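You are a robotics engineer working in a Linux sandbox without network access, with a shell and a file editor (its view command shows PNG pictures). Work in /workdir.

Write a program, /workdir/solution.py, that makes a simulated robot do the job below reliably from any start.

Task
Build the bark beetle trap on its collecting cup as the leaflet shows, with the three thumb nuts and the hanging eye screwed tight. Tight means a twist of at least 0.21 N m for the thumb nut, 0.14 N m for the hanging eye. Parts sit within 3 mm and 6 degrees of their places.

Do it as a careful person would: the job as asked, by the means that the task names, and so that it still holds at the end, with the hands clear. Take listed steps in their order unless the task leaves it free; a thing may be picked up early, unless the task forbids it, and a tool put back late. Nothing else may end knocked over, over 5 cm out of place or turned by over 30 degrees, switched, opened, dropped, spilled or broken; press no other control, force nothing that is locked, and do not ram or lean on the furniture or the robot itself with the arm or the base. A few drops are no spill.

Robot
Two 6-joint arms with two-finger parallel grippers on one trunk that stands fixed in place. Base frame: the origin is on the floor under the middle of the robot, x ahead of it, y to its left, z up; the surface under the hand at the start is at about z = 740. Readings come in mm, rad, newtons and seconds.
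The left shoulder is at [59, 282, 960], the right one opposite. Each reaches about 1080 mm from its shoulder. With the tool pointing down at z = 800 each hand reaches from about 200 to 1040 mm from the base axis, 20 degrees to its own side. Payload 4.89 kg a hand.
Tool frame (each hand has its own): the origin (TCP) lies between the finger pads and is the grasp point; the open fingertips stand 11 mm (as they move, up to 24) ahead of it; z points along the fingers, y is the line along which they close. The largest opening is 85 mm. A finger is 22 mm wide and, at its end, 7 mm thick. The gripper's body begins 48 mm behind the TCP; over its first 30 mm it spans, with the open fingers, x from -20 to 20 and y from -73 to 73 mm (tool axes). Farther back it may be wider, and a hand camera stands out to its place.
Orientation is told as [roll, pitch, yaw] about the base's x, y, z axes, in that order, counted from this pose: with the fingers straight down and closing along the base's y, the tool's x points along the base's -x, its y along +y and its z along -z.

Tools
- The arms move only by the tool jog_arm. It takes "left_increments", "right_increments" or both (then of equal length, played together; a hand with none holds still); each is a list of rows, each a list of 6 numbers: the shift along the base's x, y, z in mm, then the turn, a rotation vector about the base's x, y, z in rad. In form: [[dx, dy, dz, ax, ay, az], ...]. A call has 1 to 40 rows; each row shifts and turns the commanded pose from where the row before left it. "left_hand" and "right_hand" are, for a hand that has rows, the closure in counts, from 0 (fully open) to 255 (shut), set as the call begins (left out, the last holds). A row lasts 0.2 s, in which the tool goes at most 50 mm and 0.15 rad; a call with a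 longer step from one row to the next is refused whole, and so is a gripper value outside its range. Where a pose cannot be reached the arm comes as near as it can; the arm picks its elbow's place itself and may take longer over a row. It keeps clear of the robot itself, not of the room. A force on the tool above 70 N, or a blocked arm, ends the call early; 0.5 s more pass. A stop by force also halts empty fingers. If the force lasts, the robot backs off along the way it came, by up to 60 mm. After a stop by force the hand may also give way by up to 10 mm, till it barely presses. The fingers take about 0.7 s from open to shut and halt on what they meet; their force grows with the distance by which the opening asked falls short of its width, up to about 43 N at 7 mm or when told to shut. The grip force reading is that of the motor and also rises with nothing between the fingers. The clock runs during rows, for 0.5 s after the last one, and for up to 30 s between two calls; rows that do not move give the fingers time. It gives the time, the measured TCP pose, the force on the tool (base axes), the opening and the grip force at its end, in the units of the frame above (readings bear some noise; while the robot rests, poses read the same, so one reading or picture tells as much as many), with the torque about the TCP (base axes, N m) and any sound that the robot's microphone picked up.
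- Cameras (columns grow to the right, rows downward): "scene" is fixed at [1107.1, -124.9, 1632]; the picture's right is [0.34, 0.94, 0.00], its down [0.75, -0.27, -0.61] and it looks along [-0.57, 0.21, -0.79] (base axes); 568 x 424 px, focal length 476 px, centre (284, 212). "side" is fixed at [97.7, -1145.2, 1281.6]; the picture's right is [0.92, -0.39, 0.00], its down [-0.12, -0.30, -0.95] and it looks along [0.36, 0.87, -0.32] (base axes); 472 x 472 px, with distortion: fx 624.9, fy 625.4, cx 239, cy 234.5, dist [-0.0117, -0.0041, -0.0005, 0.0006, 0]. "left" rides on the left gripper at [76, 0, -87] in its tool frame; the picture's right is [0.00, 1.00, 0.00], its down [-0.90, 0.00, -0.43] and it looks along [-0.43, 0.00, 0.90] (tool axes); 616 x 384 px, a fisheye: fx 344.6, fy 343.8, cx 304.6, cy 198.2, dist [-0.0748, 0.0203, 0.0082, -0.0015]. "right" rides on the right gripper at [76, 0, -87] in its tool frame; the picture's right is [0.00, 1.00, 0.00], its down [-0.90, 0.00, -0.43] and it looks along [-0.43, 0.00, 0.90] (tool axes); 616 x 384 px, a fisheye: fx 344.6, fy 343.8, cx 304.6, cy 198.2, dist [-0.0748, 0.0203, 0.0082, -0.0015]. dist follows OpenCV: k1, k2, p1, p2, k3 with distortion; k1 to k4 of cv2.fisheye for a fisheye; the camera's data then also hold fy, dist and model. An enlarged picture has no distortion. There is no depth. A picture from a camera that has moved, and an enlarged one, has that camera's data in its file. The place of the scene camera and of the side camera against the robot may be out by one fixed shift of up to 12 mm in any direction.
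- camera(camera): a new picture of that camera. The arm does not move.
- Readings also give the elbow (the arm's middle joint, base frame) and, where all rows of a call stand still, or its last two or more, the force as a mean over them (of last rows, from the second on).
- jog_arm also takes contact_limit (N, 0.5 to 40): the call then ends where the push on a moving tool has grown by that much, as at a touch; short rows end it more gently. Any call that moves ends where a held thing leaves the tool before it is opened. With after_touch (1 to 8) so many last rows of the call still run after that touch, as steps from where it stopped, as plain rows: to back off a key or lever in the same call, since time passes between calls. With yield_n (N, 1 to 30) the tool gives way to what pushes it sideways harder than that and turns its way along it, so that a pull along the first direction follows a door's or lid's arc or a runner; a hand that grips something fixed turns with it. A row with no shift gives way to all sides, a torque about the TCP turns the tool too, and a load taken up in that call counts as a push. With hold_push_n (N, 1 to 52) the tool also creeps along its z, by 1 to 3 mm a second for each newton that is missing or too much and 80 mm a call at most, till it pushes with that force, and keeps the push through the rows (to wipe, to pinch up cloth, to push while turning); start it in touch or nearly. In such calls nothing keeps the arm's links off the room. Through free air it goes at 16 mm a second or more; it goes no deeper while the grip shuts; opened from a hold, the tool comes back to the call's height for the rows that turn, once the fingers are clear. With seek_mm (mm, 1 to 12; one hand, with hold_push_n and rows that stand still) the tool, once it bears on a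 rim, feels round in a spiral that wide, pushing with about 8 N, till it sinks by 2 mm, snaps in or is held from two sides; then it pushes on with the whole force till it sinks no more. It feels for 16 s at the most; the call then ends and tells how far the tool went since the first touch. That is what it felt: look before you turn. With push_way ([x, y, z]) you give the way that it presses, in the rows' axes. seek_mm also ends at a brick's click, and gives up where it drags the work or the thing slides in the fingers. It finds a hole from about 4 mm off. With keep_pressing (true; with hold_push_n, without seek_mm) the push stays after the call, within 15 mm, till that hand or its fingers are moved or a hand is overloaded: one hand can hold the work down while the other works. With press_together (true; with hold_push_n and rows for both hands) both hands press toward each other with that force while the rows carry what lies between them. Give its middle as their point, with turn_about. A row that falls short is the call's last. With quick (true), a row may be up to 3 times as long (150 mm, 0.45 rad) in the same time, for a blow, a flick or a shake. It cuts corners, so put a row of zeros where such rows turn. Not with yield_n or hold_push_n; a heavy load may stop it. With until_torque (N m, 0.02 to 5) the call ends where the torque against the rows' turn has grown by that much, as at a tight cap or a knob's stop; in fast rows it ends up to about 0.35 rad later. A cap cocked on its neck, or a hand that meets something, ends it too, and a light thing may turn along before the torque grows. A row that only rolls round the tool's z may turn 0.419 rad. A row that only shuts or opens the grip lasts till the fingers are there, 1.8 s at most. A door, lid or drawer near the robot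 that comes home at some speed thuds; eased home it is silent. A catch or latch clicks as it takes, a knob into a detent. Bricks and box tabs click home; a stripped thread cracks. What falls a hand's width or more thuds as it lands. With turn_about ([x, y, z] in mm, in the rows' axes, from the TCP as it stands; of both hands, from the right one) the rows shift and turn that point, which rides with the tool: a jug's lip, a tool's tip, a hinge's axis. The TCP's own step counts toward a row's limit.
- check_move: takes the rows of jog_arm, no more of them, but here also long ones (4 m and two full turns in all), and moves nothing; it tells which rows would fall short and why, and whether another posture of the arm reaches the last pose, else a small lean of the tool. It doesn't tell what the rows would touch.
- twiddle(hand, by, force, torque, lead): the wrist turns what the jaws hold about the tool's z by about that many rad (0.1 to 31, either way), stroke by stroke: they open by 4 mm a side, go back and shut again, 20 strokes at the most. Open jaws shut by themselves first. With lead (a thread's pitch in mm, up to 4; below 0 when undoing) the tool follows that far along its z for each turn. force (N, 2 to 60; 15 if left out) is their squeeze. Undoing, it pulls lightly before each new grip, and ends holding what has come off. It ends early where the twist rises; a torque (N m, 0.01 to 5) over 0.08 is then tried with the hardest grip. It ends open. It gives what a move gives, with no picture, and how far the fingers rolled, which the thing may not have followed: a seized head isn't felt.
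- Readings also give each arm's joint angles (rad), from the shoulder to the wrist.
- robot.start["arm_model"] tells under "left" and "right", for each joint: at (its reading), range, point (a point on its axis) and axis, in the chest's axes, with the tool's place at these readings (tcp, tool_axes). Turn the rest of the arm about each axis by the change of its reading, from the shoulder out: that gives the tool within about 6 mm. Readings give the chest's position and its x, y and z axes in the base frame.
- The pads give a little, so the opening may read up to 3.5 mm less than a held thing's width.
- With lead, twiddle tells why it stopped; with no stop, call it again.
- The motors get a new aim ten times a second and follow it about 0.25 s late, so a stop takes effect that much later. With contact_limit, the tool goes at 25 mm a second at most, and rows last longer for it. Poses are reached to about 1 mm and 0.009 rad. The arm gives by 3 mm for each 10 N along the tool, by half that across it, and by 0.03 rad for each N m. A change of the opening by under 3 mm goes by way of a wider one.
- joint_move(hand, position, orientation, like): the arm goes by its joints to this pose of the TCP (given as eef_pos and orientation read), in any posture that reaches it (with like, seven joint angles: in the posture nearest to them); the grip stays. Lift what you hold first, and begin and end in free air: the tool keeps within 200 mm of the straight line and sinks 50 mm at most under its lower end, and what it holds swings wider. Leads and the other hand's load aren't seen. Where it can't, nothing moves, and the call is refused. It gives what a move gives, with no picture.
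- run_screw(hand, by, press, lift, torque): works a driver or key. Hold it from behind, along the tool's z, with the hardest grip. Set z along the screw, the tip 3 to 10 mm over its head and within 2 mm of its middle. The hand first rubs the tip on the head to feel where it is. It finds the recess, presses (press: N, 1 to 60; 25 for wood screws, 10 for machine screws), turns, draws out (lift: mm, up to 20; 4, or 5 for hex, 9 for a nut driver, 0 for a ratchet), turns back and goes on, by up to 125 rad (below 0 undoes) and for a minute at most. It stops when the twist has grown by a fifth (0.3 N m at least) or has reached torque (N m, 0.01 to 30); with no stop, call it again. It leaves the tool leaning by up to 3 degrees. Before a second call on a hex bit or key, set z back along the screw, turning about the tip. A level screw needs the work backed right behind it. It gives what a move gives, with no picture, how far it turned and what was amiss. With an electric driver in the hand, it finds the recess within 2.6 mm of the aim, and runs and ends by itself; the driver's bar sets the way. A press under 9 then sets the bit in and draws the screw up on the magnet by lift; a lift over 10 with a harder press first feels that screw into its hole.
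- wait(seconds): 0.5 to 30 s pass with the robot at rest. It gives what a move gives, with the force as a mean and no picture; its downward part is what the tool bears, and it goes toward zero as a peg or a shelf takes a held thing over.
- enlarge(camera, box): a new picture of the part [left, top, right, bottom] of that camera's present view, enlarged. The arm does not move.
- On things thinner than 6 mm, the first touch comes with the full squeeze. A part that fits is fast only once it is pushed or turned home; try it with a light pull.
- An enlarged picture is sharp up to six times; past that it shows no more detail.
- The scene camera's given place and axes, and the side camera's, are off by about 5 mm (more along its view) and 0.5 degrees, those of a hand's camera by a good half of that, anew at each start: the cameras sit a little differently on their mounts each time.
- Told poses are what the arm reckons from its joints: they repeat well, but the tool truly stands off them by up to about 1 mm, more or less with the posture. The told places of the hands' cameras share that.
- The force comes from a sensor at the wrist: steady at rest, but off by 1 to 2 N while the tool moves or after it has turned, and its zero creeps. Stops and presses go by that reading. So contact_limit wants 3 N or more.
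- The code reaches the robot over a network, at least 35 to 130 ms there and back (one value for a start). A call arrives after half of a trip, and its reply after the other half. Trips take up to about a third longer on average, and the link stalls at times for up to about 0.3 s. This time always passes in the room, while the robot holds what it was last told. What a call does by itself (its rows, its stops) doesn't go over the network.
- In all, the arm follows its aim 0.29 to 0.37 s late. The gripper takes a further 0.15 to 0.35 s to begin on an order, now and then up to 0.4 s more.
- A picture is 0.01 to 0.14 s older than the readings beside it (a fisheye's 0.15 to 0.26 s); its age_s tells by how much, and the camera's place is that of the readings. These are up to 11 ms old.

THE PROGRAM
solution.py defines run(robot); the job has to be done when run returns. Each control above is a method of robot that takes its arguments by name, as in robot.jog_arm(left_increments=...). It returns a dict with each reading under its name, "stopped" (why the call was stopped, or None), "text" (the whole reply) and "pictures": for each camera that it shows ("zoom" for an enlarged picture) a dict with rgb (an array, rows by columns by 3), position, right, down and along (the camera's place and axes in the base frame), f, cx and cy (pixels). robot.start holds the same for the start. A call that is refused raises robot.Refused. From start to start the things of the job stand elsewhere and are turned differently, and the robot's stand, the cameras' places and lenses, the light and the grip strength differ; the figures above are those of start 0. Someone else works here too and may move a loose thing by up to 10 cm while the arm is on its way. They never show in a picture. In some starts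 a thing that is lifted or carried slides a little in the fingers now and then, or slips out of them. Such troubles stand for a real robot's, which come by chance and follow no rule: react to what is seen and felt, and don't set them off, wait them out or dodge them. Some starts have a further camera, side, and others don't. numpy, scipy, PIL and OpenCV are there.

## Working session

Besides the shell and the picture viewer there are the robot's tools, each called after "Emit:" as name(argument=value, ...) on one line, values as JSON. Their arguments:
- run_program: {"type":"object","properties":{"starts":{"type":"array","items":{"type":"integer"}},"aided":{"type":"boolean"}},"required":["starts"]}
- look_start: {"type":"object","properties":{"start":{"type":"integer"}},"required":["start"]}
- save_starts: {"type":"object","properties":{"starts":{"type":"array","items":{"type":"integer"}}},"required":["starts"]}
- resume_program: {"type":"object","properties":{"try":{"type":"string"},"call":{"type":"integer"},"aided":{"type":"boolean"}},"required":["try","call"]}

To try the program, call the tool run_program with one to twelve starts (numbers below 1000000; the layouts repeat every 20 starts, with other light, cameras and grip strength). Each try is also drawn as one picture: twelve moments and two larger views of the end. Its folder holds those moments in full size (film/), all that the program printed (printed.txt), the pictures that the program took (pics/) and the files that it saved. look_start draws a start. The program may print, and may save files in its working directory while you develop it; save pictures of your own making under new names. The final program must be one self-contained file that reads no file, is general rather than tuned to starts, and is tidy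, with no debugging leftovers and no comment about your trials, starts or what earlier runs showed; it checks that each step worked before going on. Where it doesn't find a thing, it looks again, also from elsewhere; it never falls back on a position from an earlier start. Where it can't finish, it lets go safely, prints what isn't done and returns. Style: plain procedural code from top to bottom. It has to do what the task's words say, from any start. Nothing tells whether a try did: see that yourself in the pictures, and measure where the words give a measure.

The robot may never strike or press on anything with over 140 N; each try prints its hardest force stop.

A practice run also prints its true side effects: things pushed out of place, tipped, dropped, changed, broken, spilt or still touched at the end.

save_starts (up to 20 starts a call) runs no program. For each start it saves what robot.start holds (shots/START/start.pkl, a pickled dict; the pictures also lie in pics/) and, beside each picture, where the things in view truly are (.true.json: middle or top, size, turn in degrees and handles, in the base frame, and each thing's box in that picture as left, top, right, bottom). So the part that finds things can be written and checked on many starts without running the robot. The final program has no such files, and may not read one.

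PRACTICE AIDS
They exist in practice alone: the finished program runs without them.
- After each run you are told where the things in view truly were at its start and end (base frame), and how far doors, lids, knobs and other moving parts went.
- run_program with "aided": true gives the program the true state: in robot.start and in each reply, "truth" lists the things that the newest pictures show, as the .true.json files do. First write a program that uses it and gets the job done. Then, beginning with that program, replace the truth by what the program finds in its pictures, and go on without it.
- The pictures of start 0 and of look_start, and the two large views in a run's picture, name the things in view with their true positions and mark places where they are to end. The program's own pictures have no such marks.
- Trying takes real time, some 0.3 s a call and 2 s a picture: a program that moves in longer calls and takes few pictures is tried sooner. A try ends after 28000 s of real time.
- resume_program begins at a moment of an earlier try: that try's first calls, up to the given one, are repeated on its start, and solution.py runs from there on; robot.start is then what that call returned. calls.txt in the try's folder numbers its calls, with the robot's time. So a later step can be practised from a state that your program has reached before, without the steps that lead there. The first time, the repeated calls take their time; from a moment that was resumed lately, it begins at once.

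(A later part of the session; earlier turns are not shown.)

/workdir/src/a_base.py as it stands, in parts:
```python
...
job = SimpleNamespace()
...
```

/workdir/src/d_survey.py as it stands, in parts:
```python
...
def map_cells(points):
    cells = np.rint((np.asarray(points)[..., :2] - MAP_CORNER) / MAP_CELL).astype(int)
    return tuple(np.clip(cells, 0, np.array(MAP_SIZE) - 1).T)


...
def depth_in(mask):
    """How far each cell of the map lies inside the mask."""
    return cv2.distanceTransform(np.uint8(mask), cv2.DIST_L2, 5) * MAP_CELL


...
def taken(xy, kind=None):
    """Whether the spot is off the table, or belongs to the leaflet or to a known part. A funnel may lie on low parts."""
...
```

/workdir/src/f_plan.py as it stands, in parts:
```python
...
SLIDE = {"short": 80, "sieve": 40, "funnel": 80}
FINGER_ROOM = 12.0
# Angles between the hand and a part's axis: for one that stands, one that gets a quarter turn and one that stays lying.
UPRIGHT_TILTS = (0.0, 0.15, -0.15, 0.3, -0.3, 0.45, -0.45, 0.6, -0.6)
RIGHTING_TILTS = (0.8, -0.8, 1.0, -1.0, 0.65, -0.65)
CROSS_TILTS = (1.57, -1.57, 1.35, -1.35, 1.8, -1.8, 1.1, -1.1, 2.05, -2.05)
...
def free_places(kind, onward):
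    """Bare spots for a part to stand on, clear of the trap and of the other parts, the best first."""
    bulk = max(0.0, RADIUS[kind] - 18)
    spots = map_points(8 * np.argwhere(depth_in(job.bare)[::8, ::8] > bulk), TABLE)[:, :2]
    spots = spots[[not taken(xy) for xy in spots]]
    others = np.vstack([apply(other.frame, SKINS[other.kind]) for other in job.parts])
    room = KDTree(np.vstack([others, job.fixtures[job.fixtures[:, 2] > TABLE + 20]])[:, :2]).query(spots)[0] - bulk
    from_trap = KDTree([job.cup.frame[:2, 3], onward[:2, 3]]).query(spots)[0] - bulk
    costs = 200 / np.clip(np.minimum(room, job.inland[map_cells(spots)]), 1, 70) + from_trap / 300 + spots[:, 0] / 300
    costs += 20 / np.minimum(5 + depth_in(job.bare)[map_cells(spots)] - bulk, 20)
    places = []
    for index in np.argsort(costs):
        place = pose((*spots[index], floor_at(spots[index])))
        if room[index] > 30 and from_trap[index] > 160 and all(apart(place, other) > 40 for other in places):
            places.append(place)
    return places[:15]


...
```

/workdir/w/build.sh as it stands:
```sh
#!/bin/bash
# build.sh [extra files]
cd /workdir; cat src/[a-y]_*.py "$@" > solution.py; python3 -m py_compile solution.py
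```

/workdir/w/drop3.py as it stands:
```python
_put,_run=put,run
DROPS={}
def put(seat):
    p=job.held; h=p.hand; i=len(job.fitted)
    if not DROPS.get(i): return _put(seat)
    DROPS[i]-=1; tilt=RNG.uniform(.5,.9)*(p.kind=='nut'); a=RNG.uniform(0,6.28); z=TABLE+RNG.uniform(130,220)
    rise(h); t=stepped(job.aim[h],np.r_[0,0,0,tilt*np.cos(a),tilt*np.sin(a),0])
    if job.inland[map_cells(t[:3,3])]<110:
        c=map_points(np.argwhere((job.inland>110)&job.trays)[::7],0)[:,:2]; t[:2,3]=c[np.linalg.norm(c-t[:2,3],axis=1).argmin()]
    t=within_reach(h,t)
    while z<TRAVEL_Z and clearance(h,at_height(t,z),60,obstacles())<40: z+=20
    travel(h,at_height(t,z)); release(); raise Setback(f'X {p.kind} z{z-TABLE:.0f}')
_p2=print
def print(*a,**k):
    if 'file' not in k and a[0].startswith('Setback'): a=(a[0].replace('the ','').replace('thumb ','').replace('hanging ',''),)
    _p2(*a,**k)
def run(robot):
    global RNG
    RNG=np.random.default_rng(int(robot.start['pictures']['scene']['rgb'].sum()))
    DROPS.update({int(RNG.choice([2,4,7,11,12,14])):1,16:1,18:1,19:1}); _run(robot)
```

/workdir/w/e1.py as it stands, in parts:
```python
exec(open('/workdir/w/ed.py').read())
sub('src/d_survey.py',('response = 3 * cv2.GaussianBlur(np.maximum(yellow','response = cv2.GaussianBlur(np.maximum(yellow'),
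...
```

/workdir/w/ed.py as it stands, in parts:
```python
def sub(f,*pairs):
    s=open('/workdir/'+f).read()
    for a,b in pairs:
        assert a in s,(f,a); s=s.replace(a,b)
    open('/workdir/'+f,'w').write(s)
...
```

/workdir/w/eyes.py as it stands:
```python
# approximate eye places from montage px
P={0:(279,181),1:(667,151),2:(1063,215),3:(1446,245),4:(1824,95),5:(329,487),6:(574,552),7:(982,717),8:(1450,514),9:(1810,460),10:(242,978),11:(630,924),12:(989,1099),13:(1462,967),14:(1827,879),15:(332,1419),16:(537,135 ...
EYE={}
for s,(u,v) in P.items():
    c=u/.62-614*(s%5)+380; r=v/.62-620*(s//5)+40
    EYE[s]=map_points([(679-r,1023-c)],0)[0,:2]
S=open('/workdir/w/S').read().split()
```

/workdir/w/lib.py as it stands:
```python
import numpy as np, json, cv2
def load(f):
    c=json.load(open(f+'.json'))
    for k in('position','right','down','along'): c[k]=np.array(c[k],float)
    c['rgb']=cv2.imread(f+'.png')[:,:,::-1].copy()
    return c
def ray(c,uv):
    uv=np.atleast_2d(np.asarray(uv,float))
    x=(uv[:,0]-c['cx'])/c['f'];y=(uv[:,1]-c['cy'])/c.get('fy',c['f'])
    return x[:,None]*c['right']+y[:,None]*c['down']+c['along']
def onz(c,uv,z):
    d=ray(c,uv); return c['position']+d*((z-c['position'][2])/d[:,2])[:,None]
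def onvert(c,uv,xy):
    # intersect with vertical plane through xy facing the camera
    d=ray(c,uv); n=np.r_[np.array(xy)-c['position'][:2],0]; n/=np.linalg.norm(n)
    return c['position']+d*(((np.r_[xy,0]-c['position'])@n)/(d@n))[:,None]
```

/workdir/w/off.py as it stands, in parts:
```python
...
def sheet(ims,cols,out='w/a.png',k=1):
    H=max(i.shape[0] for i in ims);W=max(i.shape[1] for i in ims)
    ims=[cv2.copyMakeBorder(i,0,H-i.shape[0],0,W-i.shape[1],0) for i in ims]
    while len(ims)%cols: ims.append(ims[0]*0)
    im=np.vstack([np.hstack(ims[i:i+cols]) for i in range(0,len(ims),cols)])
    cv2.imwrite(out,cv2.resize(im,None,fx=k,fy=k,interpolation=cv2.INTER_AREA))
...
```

```bash
cd /workdir && cat src/d_survey.py
```

```text
# ---------------------------------------------------------------- finding the parts on the table

MAP_CORNER = np.array([250.0, -580.0])
MAP_CELL = 1.25
MAP_SIZE = (680, 1024)
COUNT = {"cup": 1, "roof": 1, "funnel": 3, "sieve": 1, "holder": 1, "short": 6, "long": 3, "vial": 1,
         "nut": 3, "eye": 1}
LARGE = ("cup", "roof", "funnel", "sieve", "holder")
ROLLING = ("short", "long", "vial")
SMALL = ROLLING + ("nut", "eye")
SYMMETRY = {"cup": THIRD, "roof": THIRD, "funnel": THIRD, "holder": THIRD, "eye": np.pi}
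LOW = 7
EDGE_LEVEL = {"cup": 56, "roof": LOW, "funnel": 56, "sieve": LOW, "holder": LOW, "short": 42, "long": 56,
              "vial": 42, "nut": 20, "eye": 20}
# The least and the greatest red, green and blue of a part, as shares of its strongest colour.
TINT = {"short": ((0.78, 0.77, 0.58), (1, 1, 1)), "long": ((0.97, 0.36, 0), (1, 0.61, 0.42)),
        "vial": ((0.97, 0, 0), (1, 0.92, 0.6)), "nut": ((0.85, 0.62, 0), (1, 1, 0.75)),
        "eye": ((0.78, 0.8, 0.76), (1, 1, 1)), "funnel": ((0, 0, 0), (1, 1, 1)),
        "cup": ((0.7, 0.6, 0.35), (1, 1, 1)), "sieve": ((0.7, 0.75, 0.65), (1, 1, 1)),
        "roof": ((0, 0.97, 0), (0.9, 1, 0.95)), "holder": ((0, 0, 0), (1, 1, 1))}
# The rank of brightness at which a part's colour is taken: low where glare may bleach it.
TINT_RANK = {"short": 0.15, "long": 0.15, "nut": 0.2, "eye": 0.7}


def map_points(cells, z):
    cells = np.asarray(cells, float).reshape(-1, 2)
    return np.c_[MAP_CORNER + MAP_CELL * cells, np.full(len(cells), z)]


def map_cells(points):
    cells = np.rint((np.asarray(points)[..., :2] - MAP_CORNER) / MAP_CELL).astype(int)
    return tuple(np.clip(cells, 0, np.array(MAP_SIZE) - 1).T)


def top_view(views, z):
    """The views merged on the level z, steep and sharp ones counting most: colours and edge directions."""
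    coarse = (MAP_SIZE[0] // 8, MAP_SIZE[1] // 8)
    points = map_points(np.indices(coarse).transpose(1, 2, 0) * 8 + 3.5, z)
    total = np.full((*MAP_SIZE, 6), 1e-6, np.float32)
    for view in views:
        steep = in_sight(view, points) * unit(camera_of(view)[:3, 3] - points)[:, 2] ** 10
        steep = cv2.erode(steep.reshape(coarse).astype(np.float32), np.ones((3, 3)))
        steep = np.maximum(steep - 0.03, 0) * (view.lens["f"] / 350) ** 2
        left, top, width, height = cv2.boundingRect(np.uint8(steep > 0))
        if width:
            part, size = np.s_[top:top + height, left:left + width], (8 * width, 8 * height)
            spots = cv2.resize(project(view, points).reshape(*coarse, 2).astype(np.float32)[part], size)
            flat = cv2.remap(view.rgb, spots, None, cv2.INTER_LINEAR, borderMode=cv2.BORDER_REPLICATE)
            layers = np.dstack([flat, direction_field(flat), np.ones(size[::-1], np.float32)])
            total[8 * top:8 * (top + height), 8 * left:8 * (left + width)] += (
                layers * cv2.resize(steep[part], size)[..., None])
    total /= total[..., 5:] + 1e-3
    return SimpleNamespace(colour=np.int16(total[..., :3]), field=total[..., 3:5].copy(),
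                           warmth=np.log((total[..., 0] + 3) / (total[..., 2] + 3)))


def resting_poses(kind, fallen, xy, floor, angle_step):
    """The poses that a part can have, standing or fallen, with its middle over xy."""
    if kind in LARGE or not fallen:
        return spins(pose((*xy, floor)), angle_step, SYMMETRY.get(kind, angle_step))
    poses = []
    for lean in (np.pi / 2, 1.78)[:1 + (kind == "eye")]:
        rest = pose(turn=(0, lean, 0)) @ yawed(np.pi / 2 * (kind == "eye")) @ up(-HEIGHT[kind] / 2)
        lowest = min(apply(rest, (0, 0, z))[2] - radius * np.sin(lean)
                     for _, _, radius, *ends in SHAPES[kind].drums for z in ends)
        headings = spins(pose((*xy, floor - lowest)), angle_step, np.pi * (1 if kind in ROLLING else 2))
        poses += [heading @ rest for heading in headings]
    return poses


def floor_at(point):
    return TABLE + TRAY_FLOOR * job.trays[map_cells(point)]


def rough_pose(view, kind, fallen, xy, reach):
    """The resting pose within reach of xy that suits the picture best."""
    guesses = resting_poses(kind, fallen, xy, floor_at(xy), 0.035 if kind in LARGE else 0.12)
    frame = search(view, SHAPES[kind], guesses, reach)[1]
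    if fallen and kind == "vial":
        cap = shape(drums=[(0, 0, 10.0, 29.0, 39.0)])
        return min(frame, end_for_end(kind, frame), key=lambda option: tint_of(view, cap, option, 0.5)[1])
    return frame


def collar_scores(view, trials, grain):
    """How well the picture shows a funnel's collar, for each trial shift and turn of its mouth."""
    angles = np.linspace(0, 2 * np.pi, 36, endpoint=False)
    turns = Rotation.from_rotvec(-trials[:, 3:]).as_matrix()
    outward = np.c_[np.cos(angles), np.sin(angles), 0 * angles] @ turns
    shrink = max(1, int(round(grain * pixels_per_mm(view, trials[0, :3]))))
    scores = np.zeros(len(trials))
    for depth in (0.0, 17.0):
        points = trials[:, None, :3] + 55.0 * outward - depth * turns[:, None, 2]
        seen = (depth == 0) | (((camera_of(view)[:3, 3] - points) * outward).sum(2) > 0)
        spots = project(view, points.reshape(-1, 3)).reshape(len(trials), -1, 2)
        x, y = unit(np.roll(spots, 1, 1) - np.roll(spots, -1, 1)).transpose(2, 0, 1)
        expected = np.dstack([y * y - x * x, -2 * x * y])
        expected -= expected.mean(1, keepdims=True)  # So that straight edges count for nothing.
        field = cv2.remap(shrunk_field(view, shrink), np.float32((spots + 0.5) / shrink - 0.5), None, cv2.INTER_LINEAR)
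        scores += (seen * ((field * expected).sum(2) - 0.2)).mean(1)
    return scores


def tumbled_funnel(views, xy):
    """The pose of a funnel that leans any way near xy: many trial poses are narrowed down on ever finer pictures."""
    random = np.random.default_rng(0)
    trials = (*xy, TABLE + 62, 0, 0, 0) + random.uniform(-1, 1, (12000, 6)) * (40, 40, 18, 1.0, 1.0, 0)
    for grain in (6.0, 5.0, 4.0, 3.0, 2.4, 1.8, 1.4, 1.0, 0.7):
        trials[:, 2] = np.maximum(trials[:, 2], TABLE + 50)
        best = trials[np.argsort(-sum(collar_scores(view, trials, grain) for view in views))[:100]]
        scatter = grain * random.normal(size=(2000, 6)) * (0.5, 0.5, 1.2, 0.02, 0.02, 0)
        trials = np.vstack([best, np.repeat(best, 20, axis=0) + scatter])
    guesses = spins(pose(best[0, :3], best[0, 3:]) @ up(-HEIGHT["funnel"]), 0.04, THIRD)
    return max(guesses, key=lambda guess: sum(search(view, SHAPES["funnel"], [guess], 2.0, 1.0)[0] for view in views))


def likely_spots(top, kind, fallen, level):
    """Where the top view looks like the part at that level, the likeliest spot first."""
    if kind == "funnel" and fallen:
        brightness = cv2.blur(np.log(np.float32(top.colour.max(2)) + 20), (9, 9))
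        response = cv2.GaussianBlur(cv2.morphologyEx(brightness, cv2.MORPH_BLACKHAT, np.ones((101, 101))), (0, 0), 16)
    elif kind == "nut" and fallen:
        # On edge it has little outline, but it is yellower than the wood.
        red, green, blue = np.log(np.float32(top.colour) + 10).transpose(2, 0, 1)
        yellow = green - blue - np.abs(red - green)
        response = cv2.GaussianBlur(np.maximum(yellow - np.median(yellow[job.wood]), 0), (0, 0), 6)
    elif kind == "eye" and not fallen:
        # It has no steady outline in merged views, but its colour lies between wood and tray.
        neutral = sum(cv2.blur(top.warmth * ground, (301, 301)) / (cv2.blur(np.float32(ground), (301, 301)) + 0.01)
                      for ground in (job.wood, job.trays)) / 2
        grey = cv2.morphologyEx(-np.maximum(np.abs(top.warmth - neutral), 0.1), cv2.MORPH_OPEN, np.ones((7, 7)))
        response = 2 * cv2.GaussianBlur(cv2.morphologyEx(grey, cv2.MORPH_TOPHAT, np.ones((31, 31))), (0, 0), 5.2)
        response *= cv2.blur(np.float32(job.wood | job.trays), (55, 55)) > 0.5
    else:
        response = np.zeros(MAP_SIZE, np.float32)
        angle_step = 0.06 if kind == "holder" else np.pi / 14 if fallen else np.pi
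        for frame in resting_poses(kind, fallen, (0, 0), 0, angle_step):
            points, directions = outline(SHAPES[kind], apply(inverse(frame), (0, 0, 2000)), 1.0)
            points, directions = apply(frame, points), directions @ frame[:3, :3].T
            keep = (np.abs(points[:, 2] - level) < 10) & (np.abs(directions[:, 2]) < 0.9)
            normals = unit(np.c_[directions[keep, 0], -directions[keep, 1]])
            response = np.maximum(response, edge_response(top.field, points[keep, 1::-1] / MAP_CELL, normals))
    peaks = np.argwhere((response == cv2.dilate(response, np.ones((15, 15)))) & (response > 0.15))
    return map_points(peaks[np.argsort(-response[tuple(peaks.T)])], 0)[:, :2]


def tint_of(view, form, frame, rank):
    """The colour inside the form's outline at this rank of brightness, as shares of its strongest channel."""
    mask = np.zeros(view.rgb.shape[:2], np.uint8)
    spots = edges_in_view(view, form, frame, 2.0)[1]
    if len(spots) < 3:
        return np.ones(3)
    cv2.fillConvexPoly(mask, cv2.convexHull(np.int32(np.rint(0.85 * spots + 0.15 * spots.mean(0)))), 1)
    colours = view.rgb[mask > 0].astype(float)
    band = np.argsort(colours.sum(1))[int((rank - 0.1) * len(colours)):int((rank + 0.1) * len(colours)) + 1]
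    colour = np.median(colours[band], axis=0) + 1.0
    return colour / colour.max()


def tint_agreement(kind, tint):
    return float(np.exp(-np.sum((tint - np.clip(tint, *TINT[kind])) ** 2) / 0.1 ** 2))


def times_in_vain(part):
    """How often such a part has been sought at this place in vain."""
    return sum(other.kind == part.kind and np.linalg.norm(middle_of(other) - middle_of(part)) < 20
               for other in job.not_there)


def doubts(part):
    """What speaks against a find: earlier misses there, a rim that looks like it, a long way from its last place."""
    count = times_in_vain(part) + int(lies(part) != (part.kind == "eye") and job.rims[map_cells(middle_of(part))])
    if part.kind in SMALL and part.kind in job.last_seen:
        count += max(0.0, np.linalg.norm((middle_of(part) - job.last_seen[part.kind])[:2]) - 150) / 250
    return count


def behind_the_trap(view, point):
    point, eye = apply(inverse(job.cup.frame), [point, camera_of(view)[:3, 3]])
    solids = at_rods(10.0, 0.0, ROD_TOP)
    for part in covers():
        z = part.seat[2, 3]
        solids.append((0, 0, 90.0, z, z + 15) if part.kind == "roof" else (0, 0, 62.0, 0, z + HEIGHT["funnel"]))
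    return hidden_by(shape(solids=solids), point[None], eye)[0]


def judge(views, kind, fallen, xy):
    """Scores a part at a spot by its whole outline and its colour in the best views."""
    middle = np.array([*xy, TABLE + HEIGHT[kind] / 2])
    around = middle + min(RADIUS[kind] + 8, 55) * np.array([(1, 0, 0), (-1, 0, 0), (0, 1, 0), (0, -1, 0)])

    def weight(view):
        return unit(camera_of(view)[:3, 3] - middle)[2] ** 5 * view.lens["f"] ** 1.5

    views = [view for view in sorted(views, key=weight, reverse=True)[:14]
             if in_sight(view, around).all() and not (kind in SMALL and behind_the_trap(view, middle))]
    part = SimpleNamespace(kind=kind, frame=pose(middle), score=0.0)
    if not views:
        return part
    by_colour = kind == "nut" and fallen
    if kind == "funnel" and fallen:
        part.frame = tumbled_funnel(views[:4], xy)
    else:
        part.frame = rough_pose(views[0], kind, fallen, xy, 6.0 if by_colour else 10.0)
    weights, scores, tints = [], [], []
    for view in views[:3]:
        if max(scores, default=1) > 0.3:
            score, frame = search(view, SHAPES[kind], [part.frame], 4.0 if kind in SMALL else 6.0)
            weights.append(weight(view))
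            scores.append(score)
            tints.append(tint_of(view, SHAPES[kind], frame, TINT_RANK.get(kind, 0.5)))
    score, tint = (np.average(values, axis=0, weights=weights) for values in (scores, tints))
    part.score = (score + 0.25 * by_colour) * tint_agreement(kind, tint) * 0.8 ** (fallen + doubts(part))
    return part


def largest_patches(mask, least_area):
    mask = cv2.morphologyEx(np.uint8(mask), cv2.MORPH_OPEN, np.ones((5, 5)))
    contours = cv2.findContours(mask, cv2.RETR_EXTERNAL, cv2.CHAIN_APPROX_SIMPLE)[0]
    return [contour for contour in contours if cv2.contourArea(contour) * MAP_CELL ** 2 > least_area]


def filled(polygon):
    return cv2.fillPoly(np.zeros(MAP_SIZE, np.uint8), [np.int32(polygon)], 1) > 0


def depth_in(mask):
    """How far each cell of the map lies inside the mask."""
    return cv2.distanceTransform(np.uint8(mask), cv2.DIST_L2, 5) * MAP_CELL


def grown(mask, distance):
    return depth_in(~mask) <= distance


def find_trays(colour):
    blue = (colour[..., 2] - colour[..., 0]) * (colour[..., 2] > 1.15 * colour[..., 0]) * (colour[..., 2] > 0.97 * colour[..., 1])
    trays = np.zeros(MAP_SIZE, bool)
    for patch in map(filled, largest_patches(blue > 15, 15000)):
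        pieces = largest_patches(patch & (blue > 0.5 * np.percentile(blue[patch], 95)), 1500)
        if pieces:
            trays |= filled(cv2.boxPoints(cv2.minAreaRect(np.vstack(pieces))))
    return trays


def find_leaflet(clutter):
    """The pose of the leaflet's lower edge: a long line with the bare table before it and print behind it."""
    printed = (~job.wood & ~job.trays) * np.minimum(8 * cv2.blur(clutter, (25, 25)), 1)
    wood, printed = (cv2.resize(np.float32(layer), None, fx=0.25, fy=0.25, interpolation=cv2.INTER_AREA)
                     for layer in (job.wood, printed))
    x, y = (np.indices((91, 91)) - 45) * 4 * MAP_CELL
    best = (0.3, None)
    for angle in np.arange(-0.8, 0.8, 0.025):
        ahead, aside = x * np.cos(angle) + y * np.sin(angle), y * np.cos(angle) - x * np.sin(angle)
        before, behind = (np.float32((abs(aside) < 205) & (abs(ahead - at) < abs(at))) for at in (-8, 15))
        response = cv2.filter2D(wood, -1, before / before.sum()) * cv2.filter2D(printed, -1, behind / behind.sum())
        if response.max() > best[0]:
            cell = np.array(np.unravel_index(response.argmax(), response.shape)) * 4 + 1.5
            best = (response.max(), pose(map_points(cell, TABLE)[0], (0, 0, angle)))
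    return best[1]


def map_table(views):
    """Maps the table, the distance from its edge, its bare spots, the trays and the leaflet."""
    top = top_view(views, TABLE + LOW)
    clutter = np.linalg.norm(top.field, axis=2)
    warmth = top.warmth * (np.abs(top.colour[..., 0] - 1.45 * top.colour[..., 1]) < 0.37 * top.colour[..., 1])
    job.wood = warmth > 0.55 * np.percentile(warmth, 92)
    job.trays = find_trays(top.colour)
    job.rims = grown(job.trays, 6) & grown(~job.trays, 6)
    patches = largest_patches(job.wood | grown(job.trays, 6), 50000)
    if not patches:
        raise Setback("the table cannot be made out")
    job.table = filled(cv2.convexHull(np.vstack(patches)))
    job.inland = depth_in(np.pad(job.table, 1))[1:-1, 1:-1]
    job.bare = ~grown(~(job.table & (job.wood | job.trays)) | job.rims | (clutter > 0.3), 18)
    job.leaflet = find_leaflet(clutter)
    job.fixtures = map_points(np.argwhere(job.trays & grown(~job.trays, MAP_CELL))[::3], TABLE + 12)
    if job.leaflet is not None:
        sheet = [(0.45 * z, y, z) for z in range(10, 280, 15) for y in range(-225, 226, 15)]
        job.fixtures = np.vstack([job.fixtures, apply(job.leaflet, sheet)])


def taken(xy, kind=None):
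    """Whether the spot is off the table, or belongs to the leaflet or to a known part. A funnel may lie on low parts."""
    if job.leaflet is not None:
        ahead, aside, _ = apply(inverse(job.leaflet), (*xy, TABLE))
        if ahead > 0 and abs(aside) < 215 + ahead / 2:
            return True
    for part in job.parts + job.fitted:
        if np.abs(part.frame[:2, 3] - xy).max() < 90 and (kind != "funnel" or part.kind in ("cup", "funnel")):
            core = {"cup": 60, "funnel": 45, "holder": 20, "roof": 84, "sieve": 44}.get(part.kind, RADIUS[part.kind] + 7)
            discs = [(0, 0, share * HEIGHT[part.kind], core) for share in (0.2, 0.5, 0.8)]
            if SYMMETRY.get(part.kind) == THIRD:
                discs += [(share * x, share * y, 0, 14) for x, y in ROD_XY for share in (0.4, 0.6, 0.8, 1)]
            discs = np.array(discs)
            if (np.linalg.norm(apply(part.frame, discs[:, :3])[:, :2] - xy, axis=1) < discs[:, 3]).any():
                return True
    return not job.table[map_cells(xy)]


def missing(kinds):
    return [kind for kind in kinds if sum(part.kind == kind for part in job.parts + job.fitted) < COUNT[kind]]


def recognise(views, kinds, enough=0.3):
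    """Adds the missing parts of these kinds that the views show to the known ones."""
    tops = {level: top_view(views, TABLE + level) for level in {LOW} | {EDGE_LEVEL[kind] for kind in missing(kinds)}}
    for group in (LARGE[:1], LARGE[1:], SMALL[:-1], SMALL[-1:]):
        candidates = []
        for kind in missing(kind for kind in group if kind in kinds):
            may_have_fallen = kind in ROLLING or kind in job.last_seen and kind in ("funnel", "nut", "eye")
            for fallen in (False, True)[:1 + may_have_fallen]:
                level = LOW if fallen and kind != "nut" else EDGE_LEVEL[kind]
                spots = [xy for xy in likely_spots(tops[level], kind, fallen, level)[:200] if not taken(xy, kind)]
                spare = 4 if fallen and kind in LARGE else 20
                candidates += [judge(views, kind, fallen, xy) for xy in spots[:COUNT[kind] + spare]]
        for part in sorted(candidates, key=lambda part: -part.score):
            if part.score > enough and missing([part.kind]) and not taken(middle_of(part)[:2], part.kind):
                job.parts.append(part)
                job.cup = part if part.kind == "cup" else job.cup
```

```bash
cd /workdir && cat src/e_arm.py; cat w/plan.py
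```

```text
# ---------------------------------------------------------------- the arms' reach and room

DOWN = np.diag([-1.0, 1.0, -1.0, 1.0])
TRAVEL_Z = TABLE + 345.0
UPPER_ARM, FOREARM = 425.0, 392.0


def tool_pose(position, yaw=0.0, pitch=0.0):
    return pose(position, (0, 0, yaw)) @ pose(turn=(0, pitch, 0)) @ DOWN


def arm_posture(hand, tool):
    """The links (start, end, radius) and the wrist's roll for a tool pose, and whether the arm reaches it."""
    axis = tool[:3, 2]
    wrist = tool[:3, 3] - 242.0 * axis
    span = wrist - job.base[hand]
    heading = np.arctan2(span[1], span[0]) + SIDE[hand] * np.arcsin(min(1.0, 134.0 / np.hypot(*span[:2])))
    ahead = np.array([np.cos(heading), np.sin(heading), 0.0])
    left = np.array([-ahead[1], ahead[0], 0.0])
    forward = unit(np.cross(axis, left))
    knuckle = wrist - 100.0 * forward
    forearm_end = knuckle + SIDE[hand] * 127.0 * left
    out, rise = (forearm_end - job.base[hand]) @ ahead, forearm_end[2] - job.base[hand][2]
    stretch = np.hypot(out, rise)
    cosine = (stretch ** 2 + FOREARM ** 2 - UPPER_ARM ** 2) / (2 * stretch * FOREARM)
    slope = np.arctan2(rise, out) - np.arccos(np.clip(cosine, -1, 1))
    elbow = forearm_end - FOREARM * (np.cos(slope) * ahead + (0, 0, np.sin(slope)))
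    roll = np.arctan2(tool[:3, 1] @ forward, -tool[:3, 0] @ forward)
    links = [(wrist + 10 * forward, knuckle - 10 * forward, 44.0), (knuckle, forearm_end + SIDE[hand] * 20 * left, 46.0),
             (forearm_end + 22 * unit(forearm_end - elbow), elbow, 52.0)]
    crowds = np.hypot(*(wrist - job.base[OTHER[hand]])[:2]) < 330
    return SimpleNamespace(links=links, roll=roll, reaches=170 < out and stretch < 806 and abs(roll) < 2.9 and not crowds)


def reachable(hand, tool):
    """Whether the arm reaches the pose, coming straight down from its travel height."""
    return all(arm_posture(hand, frame).reaches for frame in (tool, at_height(tool, max(TRAVEL_Z, tool[2, 3]))))


def within_reach(hand, tool):
    """The pose, shifted towards the shoulder as far as is needed to reach it."""
    inward = unit(job.base[hand][:2] - tool[:2, 3])
    poses = (pose((*distance * inward, 0)) @ tool for distance in range(0, 400, 10))
    return next((frame for frame in poses if reachable(hand, frame)), tool)


def nearer_hand(point):
    return "left" if point[1] > 0 else "right"


def clearance(hand, tool, opening, points):
    """The least distance from the hand and the arm to the points and, but for the fingertips, to the table."""
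    half, tip = opening / 2, fingertip(opening)
    boxes = [((-11, half, tip - 38), (11, half + 7, tip)), ((-8, half, tip - 38), (8, half + 13, tip - 6)),
             ((-18, half, -48), (18, half + 32, tip - 38)), ((-18, half, -48), (18, min(half + 48, 73), tip - 55)),
             ((-20, 0, -95), (20, min(64 + half / 3, 73), -47)), ((65, 0, -115), (99, 15, -77)),
             ((0, 0, -123), (70, 6, -95)), ((-56, 0, -120), (0, 15, -77))]
    links = arm_posture(hand, tool).links
    corners = [(x, y, high[2]) for low, high in boxes[2:] for x in (low[0], high[0]) for y in (-high[1], high[1])]
    arm_bottom = min(min(start[2], end[2]) - radius for start, end, radius in links)
    local = apply(inverse(tool), points)
    local[:, 1] = np.abs(local[:, 1])
    local = local[np.abs(local[:, :2]).max(1) < 130]
    gaps = [np.linalg.norm(local - np.clip(local, low, high), axis=1) for low, high in boxes]
    gaps.append(np.hypot(np.maximum(np.hypot(local[:, 0], local[:, 1]) - 41, 0), np.maximum(local[:, 2] + 94, 0)))
    tall = points[points[:, 2] > arm_bottom - 15]
    for start, end, radius in links:
        share = np.clip((tall - start) @ (end - start) / ((end - start) ** 2).sum(), 0, 1)
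        gaps.append(np.linalg.norm(tall - start - np.outer(share, end - start), axis=1) - radius)
    gaps.append(np.r_[apply(tool, corners)[:, 2], arm_bottom - 20] - TABLE - 12)
    return float(np.concatenate(gaps).min())


def between_pads(tool, opening, points):
    """Whether the fingers would catch any of the points as they shut."""
    local = apply(inverse(tool @ up(fingertip(opening) - 19)), points)
    return bool(np.all(np.abs(local) < (12, opening / 2, 20), axis=1).any())


def skin(drums, spacing=7.0):
    """Points on the walls of drums (x, y, r, bottom, top)."""
    points = []
    for x, y, radius, bottom, top in drums:
        angles = np.linspace(0, 2 * np.pi, max(6, int(2 * np.pi * radius / spacing)), endpoint=False)
        for z in np.arange(top, bottom - 0.1, -1.5 * spacing):
            points.append(np.c_[x + radius * np.cos(angles), y + radius * np.sin(angles), z + 0 * angles])
    return np.vstack(points)


SKINS = {kind: skin([(0, 0, RADIUS[kind], 0, HEIGHT[kind])], 5.0) for kind in ROLLING + ("nut", "eye")}
SKINS.update(
    cup=skin(SHAPES["cup"].solids + at_rods(3.0, ROD_TOP, ROD_TOP) + [(0, 0, 46.3, 20, 60)]),
    funnel=skin([(0, 0, 55, 42, 56)] + at_rods(10.5, 56, 56)),
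    holder=skin([(0, 0, 14.6, 0, 22)] + at_rods(10.5, PLATE, PLATE)),
    roof=skin([(0, 0, 84, 3, 3), (0, 0, 12.8, 16, STUD_TOP)]),
    sieve=skin([(0, 0, 44, 4, 4), (0, 0, 7, 4, 24)]))
EAVES = skin([(0, 0, RADIUS["roof"] + 6, 50, ROD_TOP - 20)])


def obstacles(ignored=None):
    """Points on all that a hand could meet. As it comes straight down, the roof's edge reaches to the table."""
    eaves = [apply(job.cup.frame, EAVES) for part in job.fitted if part.kind == "roof"]
    skins = [apply(part.frame, SKINS[part.kind]) for part in job.parts + job.fitted if part is not ignored]
    return np.vstack([job.fixtures] + eaves + skins)


# ---------------------------------------------------------------- moving

REST = [0.0] * 6


def tool_now(hand):
    turn = Rotation.from_euler("xyz", job.reading[hand + "_orientation"]).as_rotvec()
    return pose(job.reading[hand + "_eef_pos"], turn) @ DOWN


def wrist_roll(hand):
    return -SIDE[hand] * job.reading[hand + "_joint angles"][-1]


def twist_felt(hand):
    """The torque against a tightening roll, less what the sensor drifts as the wrist rolls."""
    return job.reading[hand + "_moment"][2] - np.polyval(job.drift[hand], wrist_roll(hand))


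def drift_ahead(hand, angle):
    """How the torque reading will drift in a roll by this angle."""
    drift = np.polyval(job.drift[hand], wrist_roll(hand) + np.linspace(0, angle, 12))
    return drift - drift[0]


def closure(opening):
    return int(np.clip(round(255 * (1 - opening / 85.0)), 0, 255))


def rows_to(hand, target, stride):
    """Rows from the commanded pose to the target that roll the wrist the way its joint allows."""
    start = job.aim[hand]
    roll = arm_posture(hand, target).roll - arm_posture(hand, start).roll
    swing = step_between(start, target @ yawed(-roll))
    count = int(max(np.linalg.norm(swing[:3]) / stride, (np.linalg.norm(swing[3:]) + abs(roll)) / 0.145)) + 1
    shares = np.cumsum([0, 0.3, 0.7] + [1] * (count - 2) + [0.7, 0.3] if count > 2 else [0] + [1] * count) / count
    poses = [stepped(start, share * swing) @ yawed(share * roll) for share in shares]
    return [step_between(a, b).tolist() for a, b in zip(poses, poses[1:])]


def play(hand, rows, opening=None, **options):
    """Plays rows and keeps track of the commanded pose; tells whether they ran to their end."""
    if opening is not None:
        options[hand + "_hand"] = closure(opening)
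    for first in range(0, len(rows), 40):
        poses = [job.aim[hand]]
        for row in rows[first:first + 40]:
            poses += [stepped(poses[-1], share * np.array(row)) for share in np.linspace(0.1, 1, 10)]
        job.reading = job.robot.jog_arm(**{hand + "_increments": rows[first:first + 40]}, **options)
        now = tool_now(hand)
        misses = [np.linalg.norm((frame - now)[:3] * (70, 70, 70, 1)) for frame in poses]
        if job.reading["stopped"] or misses[-1] > 5:
            job.aim[hand] = poses[np.argmin(misses)] if min(misses) < 2 else now
            return False
        job.aim[hand] = poses[-1]
    return True


def move(hand, target, stride=45.0, **options):
    support = job.reading[hand + "_ft_force"][2]
    for _ in range(3):
        if play(hand, rows_to(hand, target, stride) + [REST], **options):
            return
        if job.reading["stopped"] or job.reading[hand + "_ft_force"][2] > support + 10:
            break
    raise Setback(f"the {hand} arm did not get where it was sent ({job.reading['stopped'] or 'it fell short'})")


def feel_towards(hand, target, limit=6.0, stride=5.0):
    """Moves slowly and stops at a touch; tells whether the way was free."""
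    return play(hand, rows_to(hand, target, stride) + [REST], contact_limit=limit)


def set_fingers(hand, opening):
    play(hand, [REST], opening=opening)


def rise(hand):
    """Lifts the hand and what it holds over everything on the table."""
    lift = TRAVEL_Z - job.aim[hand][2, 3]
    if job.held and job.held.hand == hand:
        lift = max(lift, TABLE + ROD_TOP + 20 - apply(job.aim[hand] @ job.held.hold, SKINS[job.held.kind])[:, 2].min())
    if lift > 2:
        move(hand, up(lift) @ job.aim[hand], 35.0)


def park(hand):
    rest = tool_pose((470, SIDE[hand] * 500, TRAVEL_Z + 15))
    if apart(job.aim[hand], rest) > 5:
        rise(hand)
        move(hand, rest)


def travel(hand, target, **options):
    """Goes to the target over everything on the table, with the other arm out of the way."""
    if SIDE[hand] * (target[1, 3] - job.aim[OTHER[hand]][1, 3]) < 450:
        park(OTHER[hand])
    above = at_height(target, max(TRAVEL_Z, target[2, 3]))
    rise(hand)
    move(hand, above, **options)
    if target[2, 3] < above[2, 3] - 0.5:
        move(hand, target, 35.0)


def look(hand, points=None, margin=0.0):
    """A picture from the hand's camera; with points, an enlarged one that shows them."""
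    tool, opening = tool_now(hand), job.reading[hand + "_opening"]
    if points is None:
        return make_view(job.robot.camera(camera=hand)["pictures"][hand], hand, tool, opening)
    lens = job.lens[hand]
    local = apply(inverse(tool @ job.mount[hand]), points)
    spots = np.vstack([pixels(lens, local + (shift, shift, 0)) for shift in (-margin, margin)])
    size = np.array(lens["rgb"].shape[1::-1])
    half = np.minimum(max(np.ptp(spots, axis=0).max() / 2, size[0] / 12), size / 2)
    middle = np.clip((spots.min(0) + spots.max(0)) / 2, half, size - half)
    box = [int(value) for value in (*(middle - half), *(middle + half))]
    return make_view(job.robot.enlarge(camera=hand, box=box)["pictures"]["zoom"], hand, tool, opening)


def begin(robot):
    start = robot.start
    job.robot, job.reading = robot, start
    job.aim = {hand: tool_now(hand) for hand in HANDS}
    job.base = {hand: np.add(start["chest position"], start["arm_model"][hand]["point"][0]) for hand in HANDS}
    job.lens, job.mount = start["pictures"], {}
    for hand in HANDS:
        camera = np.eye(4)
        camera[:3] = np.column_stack([job.lens[hand][key] for key in ("right", "down", "along", "position")])
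        job.mount[hand] = inverse(job.aim[hand]) @ camera
    job.parts, job.fitted, job.not_there, job.balked = [], [], [], []
    job.last_seen, job.drift = {}, {}
    job.cup = job.held = None
    job.surveys = 0


def look_down(hand):
    """A whole and an enlarged picture of the table under the hand."""
    return [look(hand), look(hand, apply(job.aim[hand], [(-10, 0, 300)]), 140)]


def survey_views():
    """Flies both hands over the table and looks down at each stop; each survey has other stops."""
    shift = ((0, 0), (-50, 50), (-20, -50), (-80, 0))[job.surveys % 4]
    job.surveys += 1
    views = []
    for hand in HANDS:
        rise(hand)
    stops = [(490, 0, 0.25), (650, 0, 0.22), (770, 0, -0.05), (770, 240, -0.05), (650, 240, 0.22), (490, 240, 0.25)]
    for x, y, pitch in stops:
        targets = {hand: tool_pose((x + shift[0], y + shift[1] - 105 + SIDE[hand] * 240, TRAVEL_Z), 0, pitch)
                   for hand in HANDS}
        for hand in sorted(HANDS, key=lambda hand: SIDE[hand] * (job.aim[hand] - targets[hand])[1, 3]):
            move(hand, targets[hand], opening=85)
        for hand in HANDS:
            views += look_down(hand)
    return views


def views_round(spot):
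    hand, views = nearer_hand(spot), []
    for ahead, aside in ((10, -40), (90, 40)):
        travel(hand, within_reach(hand, tool_pose((spot[0] + ahead, spot[1] + aside, TRAVEL_Z), 0, 0.2)), opening=85)
        views += look_down(hand)
    return views


def look_for(kinds):
    """Looks for missing parts: round the spot where one was last seen, then all over the table afresh."""
    views = []
    for kind in missing(kinds):
        if kind in job.last_seen:
            views += views_round(job.last_seen[kind])
            recognise(views, [kind], 0.41)
    if missing(kinds):
        views += survey_views()
        known, job.parts = job.parts, [part for part in job.parts if part is job.cup]
        recognise(views, COUNT, 0.41)
        for part in known:  # What the trap hides now may still be there.
            if missing([part.kind]) and not taken(middle_of(part)[:2], part.kind):
                job.parts.append(part)
        recognise(views, kinds)


exec(open('/workdir/w/off.py').read()); exec(open('/workdir/w/eyes.py').read())
O=[]
def grasp(plan):
    p=plan.part; c,tool,_=best_pickup(plan.hand,p,plan.grip,near_obstacles(p.frame,p)); p.hand=plan.hand; p.hold=inverse(plan.grip); forget(p); job.held=p
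    t=lean_of(plan.grip@DOWN)
    O.append(p.kind[:2]+('L' if plan.hand=='left' else '')+(f'~{t:.2f}' if t>.01 else '')+(f'[{c:.1f}]' if c>1.2 else ''))
def set_down(place):
    p=job.held; p.frame=place; job.parts.append(p); job.held=None; O[-1]+='>(%.0f,%.0f)'%tuple(place[:2,3])
def put(seat):
    p=job.held; c,f,h=delivery_of_held(job.cup.frame@seat); p.seat=inverse(job.cup.frame)@f; p.frame=f; job.held=None
    O[-1]+=(f'^{h}' if h else '')+(f'({c-.02*h:.1f})' if c-.02*h>1.2 else ''); return p
def find_trap(h): pass
def inspect(p): pass
def look_for(k): pass
def screw_down(p,s): pass
def bring_cup_near():
    place,way=handy_cup_place()
    if apart(place,job.cup.frame)>5:
        for p in way: shift_aside(p,place@up(ROD_TOP+20))
        pl=plan_transfer(job.cup,place,[0.0])
        if pl.cost==np.inf: O.append('NOCUP'); return
        grasp(pl); O[-1]+='(%.0f,%.0f)'%tuple(job.cup.frame[:2,3]); set_down(place)
_print=print
def print(*a,**k):
    if not str(a[0]).startswith('Fitted'): _print(*a,**k)
def loadj(s):
    J,C,im,dt=pickle.load(open(S[s]+'/found.pkl','rb')); vars(job).update(J); O.clear(); job.inland = cv2.distanceTransform(np.pad(np.uint8(job.table), 1), cv2.DIST_L2, 5)[1:-1, 1:-1] * MAP_CELL; job.last_seen={}
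    job.aim={h:tool_pose((470,SIDE[h]*500,1100)) for h in HANDS}
for s in map(int,sys.argv[1:]):
    loadj(s); t0=time.time()
    try:
        for kind,seat in leaflet_steps(): install(kind,seat)
    except Setback as e: O.append('FAIL '+str(e))
    print(s,f'{time.time()-t0:.0f}s',' '.join(O).replace('0.','.'),flush=True)
```

```bash
cd /workdir && python3 w/plan.py 2 4 && cat w/off.py && ls shots | head -30 && ls runs | tail -30 | tr '\n' ' '
```

```text
2 14s shL>(690,400) cuL[1.6](751,58)>(661,48) si^16 fuL(1.4) shL~.15^76 sh^76 shL^76 fuL^24 sh^32 sh^32 sh^32 fuL ho vi lo~.30 lo~.15 lo roL nu nu nu[2.5] ey
4 16s shL>(580,150) shL>(600,620) cuL[1.6](791,51)>(691,31) si^28 fuL(1.4) shL^76 shL~.45^20 sh^76 fuL^24 sh^32 sh^32 shL^32 fuL ho vi lo~.45 lo~.15 lo roL nu nu nu ey
import sys,glob,json,time; sys.path.insert(0,'/workdir/w')
from lib import load
exec(''.join(open(f).read() for f in sorted(glob.glob('/workdir/src/[a-y]_*.py'))))
np.set_printoptions(precision=2,suppress=True,linewidth=200)
MOUNT=np.eye(4); MOUNT[:3]=np.array([[0,1,0],[-.9025,0,-.4306],[-.4306,0,.9025],[76.3,0,-86.8]]).T
job.mount={h:MOUNT.copy() for h in HANDS}
def lview(f,hand=None,opening=85):
    p=load(f); hand=hand or f.split('_')[-1]
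    v=make_view(p,hand,np.eye(4),opening); v.tool=v.told@inverse(MOUNT); return v
ALLT=json.load(open('/workdir/w/allt.json'))
import pickle
job.balked=[]
job.base={'left':np.array([60,420,960.]),'right':np.array([60,-420,960.])}
def draw(v,items,k=1,spacing=2.5):
    im=cv2.resize(v.rgb[...,::-1],None,fx=k,fy=k,interpolation=cv2.INTER_CUBIC)
    for form,f in items:
        for s in edges_in_view(v,form,f,spacing)[1]: cv2.circle(im,tuple(int(round(16*((x+.5)*k-.5))) for x in s),12,(0,0,255),-1,cv2.LINE_AA,4)
    return im
def sheet(ims,cols,out='w/a.png',k=1):
    H=max(i.shape[0] for i in ims);W=max(i.shape[1] for i in ims)
    ims=[cv2.copyMakeBorder(i,0,H-i.shape[0],0,W-i.shape[1],0) for i in ims]
    while len(ims)%cols: ims.append(ims[0]*0)
    im=np.vstack([np.hstack(ims[i:i+cols]) for i in range(0,len(ims),cols)])
    cv2.imwrite(out,cv2.resize(im,None,fx=k,fy=k,interpolation=cv2.INTER_AREA))
def lviews(f): return [make_view(*a) for a in pickle.load(open(f,'rb'))]
0
1
10
11
12
13
14
15
16
17
18
19
2
3
4
5
6
7
8
9
026_start132 026_start135 026_start139 027_start132 028_start132 029_start132 030_start141 030_start142 030_start145 030_start146 030_start147 030_start148 030_start149 030_start151 030_start153 030_start154 030_start156 030_start157 031_start158 031_start159 031_start160 031_start161 031_start162 031_start163 031_start164 031_start165 031_start166 031_start167 031_start168 031_start169 
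```

Emit:
look_start(start=4)

```text
time: 0.0
left_eef_pos: [545.4, 130.2, 1049.6]
left_orientation: [0.0, 0.0, 0.0]
left_ft_force: [0.0, 0.0, 0.0]
left_moment: [0.0, 0.0, 0.0]
left_opening: 85.1
left_grasp_force: 0.1
left_joint angles: [0.298, 0.159, 0.0, 1.639, 1.798, 1.571, 0.298]
left_elbow: [121.9, 394.0, 1380.1]
right_eef_pos: [636.8, -384.0, 1114.6]
right_orientation: [-0.002, 0.0, 0.002]
right_ft_force: [0.0, 0.0, 0.0]
right_moment: [0.0, 0.0, 0.0]
right_opening: 85.1
right_grasp_force: 0.0
right_joint angles: [-0.171, 0.166, 0.0, 1.463, 1.628, 1.573, -0.173]
right_elbow: [131.1, -424.9, 1378.9]
chest position: [0.2, 0.0, 959.9]
chest axes: [[1.0, 0.0004, 0.0], [-0.0004, 1.0, 0.0], [0.0, 0.0, 1.0]]
pictures: runs/032_start4/pics/000_scene.png, runs/032_start4/pics/000_right.png, runs/032_start4/pics/000_left.png, runs/032_start4/pics/000_side.png
```

View /workdir/runs/032_start4/pics/000_scene.png

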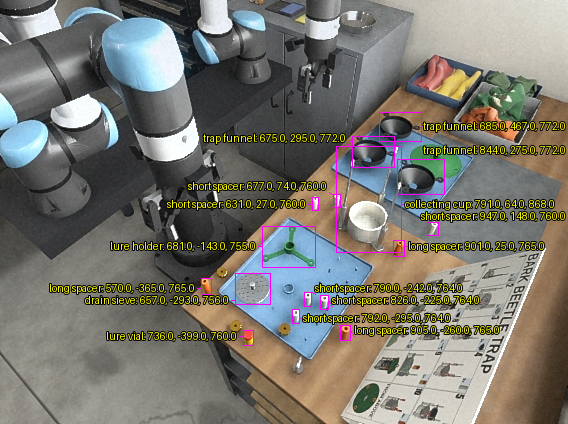

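```bash
cd /workdir && cat > w/t9.py <<'E'
exec(open('/workdir/w/off.py').read()); exec(open('/workdir/w/eyes.py').read())
ims=[]
for s in map(int,sys.argv[1:]):
    J,C,im,dt=pickle.load(open(S[s]+'/found.pkl','rb')); vars(job).update(J); job.inland=depth_in(np.pad(job.table,1))[1:-1,1:-1]; job.last_seen={}
    im=np.ascontiguousarray(np.uint8(np.clip(im,0,255))[...,::-1])
    im[job.bare]=im[job.bare]*.7+np.array([0,70,0])
    for i,p in enumerate(free_places('short',job.cup.frame)):
        r,c=map_cells(p[:3,3]); cv2.circle(im,(int(c),int(r)),7,(0,0,255),-1); cv2.putText(im,str(i),(int(c)+8,int(r)),0,.8,(0,0,0),2)
    ims.append(im)
sheet(ims,2,k=.6)
E
python3 w/t9.py 2 4 5 16
```

```text
(no output)
```

View /workdir/w/a.png

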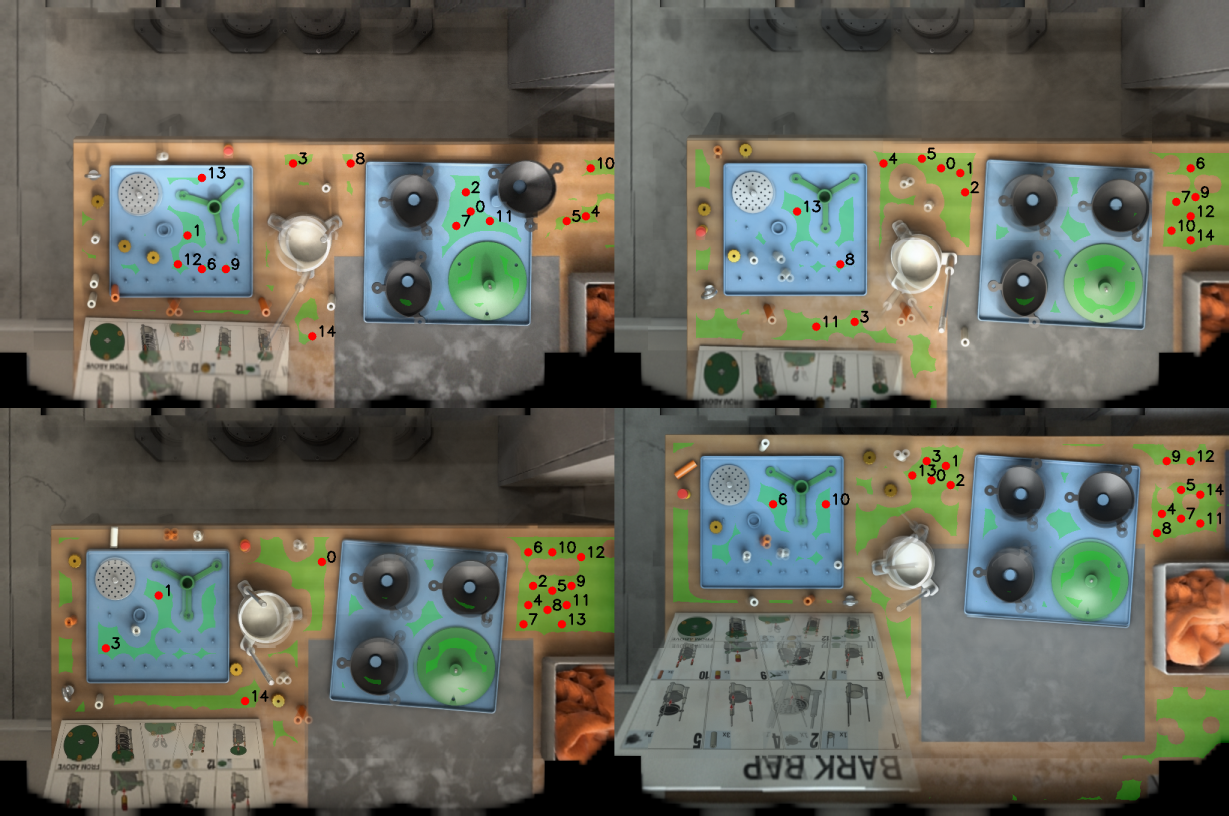

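```bash
cd /workdir && cat w/ed.py && python3 - <<'E'
exec(open('/workdir/w/ed.py').read())
sub('src/f_plan.py',("""    spots = spots[[not taken(xy) for xy in spots]]
""","""    spots = spots[[not taken(xy) and abs(xy[1]) < WORK_WIDTH / 2 for xy in spots]]
"""),("""FINGER_ROOM = 12.0
""","""FINGER_ROOM = 12.0
# Farther to the side than this, the arm would come near things that are not on the map.
WORK_WIDTH = 1000.0
"""))
E
(python3 w/plan.py 0 1 2 3 4 5 6 7 8 9 > /tmp/p1.txt & python3 w/plan.py 10 11 12 13 14 15 16 17 18 19 > /tmp/p2.txt; wait); cat /tmp/p1.txt /tmp/p2.txt | grep -E 'FAIL|>' | cut -c1-200
```

```text
def sub(f,*pairs):
    s=open('/workdir/'+f).read()
    for a,b in pairs:
        assert a in s,(f,a); s=s.replace(a,b)
    open('/workdir/'+f,'w').write(s)
def redef(f,name,text):
    import re
    s=open('/workdir/'+f).read(); a=s.index('def '+name+'('); m=re.search(r'\n\n\n(?=\S|$)',s[a:]); b=a+m.end()
    open('/workdir/'+f,'w').write(s[:a]+(text.strip('\n')+'\n\n\n' if text.strip() else '')+s[b:])
2 9s shL>(690,400) cuL[1.6](751,58)>(661,48) si^16 fuL(1.4) shL~.15^76 sh^76 shL^76 fuL^24 sh^32 sh^32 sh^32 fuL ho vi lo~.30 lo~.15 lo roL nu nu nu[2.5] ey
3 13s si^20 fuL(1.4) sh^76 sh^76 sh^76 fuL^24 sh^32 sh^32 sh^32 fuL ho vi loL~.15[2.1] lo lo nu~.15>(510,-150) roL nu nu nu ey
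4 12s shL>(580,150) sh>(690,-200) cuL[1.6](791,51)>(691,31) si^28 fuL(1.4) shL^76 sh^76 shL~.45^20 fuL^24 sh^32 sh^32 sh^32 fuL ho vi lo~.45 lo~.15 lo roL nu nu nu ey
5 46s si^28 fuL(1.4) shL~.15^76 shL^76 sh^76 fuL^24 sh^32 sh^32 sh~1.00 fuL ho vi loL~.30 lo lo nu~.15[2.3]>(560,80) roL nuL nu nuL~.45>(610,-270) nu ey
8 19s si^28 fuL(1.4) shL^76 shL^76 sh^76 fuL^24 sh^32 sh^32 sh^32 fuL ho vi lo~.15[2.8] lo lo nu>(610,-150) roL nu nu[2.1] nu ey
9 17s cu[1.6](717,65)>(697,25) si^28 fuL(1.4) sh^76 shL~.15^76 sh~.30^76 fuL^24 sh~.30[1.4]^32 sh^32 sh^32 fuL ho vi loL~.15 loL~.30 lo roL nu nu nu ey[5.0]
12 12s si^16 fuL(1.4) sh^76 sh^76 sh^76 fuL^24 sh^32 sh^32 sh^32 fuL ho vi loL[1.8] lo lo nuL>(400,-70) roL nu nu nu ey
14 15s cuL[1.6](649,71)>(639,71) si^16 fuL(1.4) sh^76 sh~.15^76 sh^76 fuL^24 shL~.30^32 sh^32 sh^32 fuL ho vi lo~.15 loL~.15 lo roL nu nu nu ey
16 19s si^16 fuL(1.4) sh^76 sh^76 sh^76 fuL^24 sh^32 sh^32 sh^32 fuL ho vi lo lo lo~.80 ey[1.8]>(370,70) roL nu nu nu eyL
17 21s si^28 fuL(1.4) shL^76 sh^76 shL^76 fuL^24 sh^32 sh^32 sh~1.00 fuL ho vi lo~.15[1.5] lo lo roL nu nu nu~.15>(550,-190) nu ey
18 17s cu[1.6](658,55)>(648,45) si^16 fuL(1.4) sh^76 sh^76 shL^76 fuL^24 sh^32 sh^32 sh^32 fuL ho vi lo lo lo roL nu nu nu ey
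```

```bash
cd /workdir && bash w/build.sh w/spy.py w/full.py w/drop3.py && cp -r src src_033 && df -h /workdir | tail -1
```

```text
/dev/vda        252G   44G   38G  55% /
```

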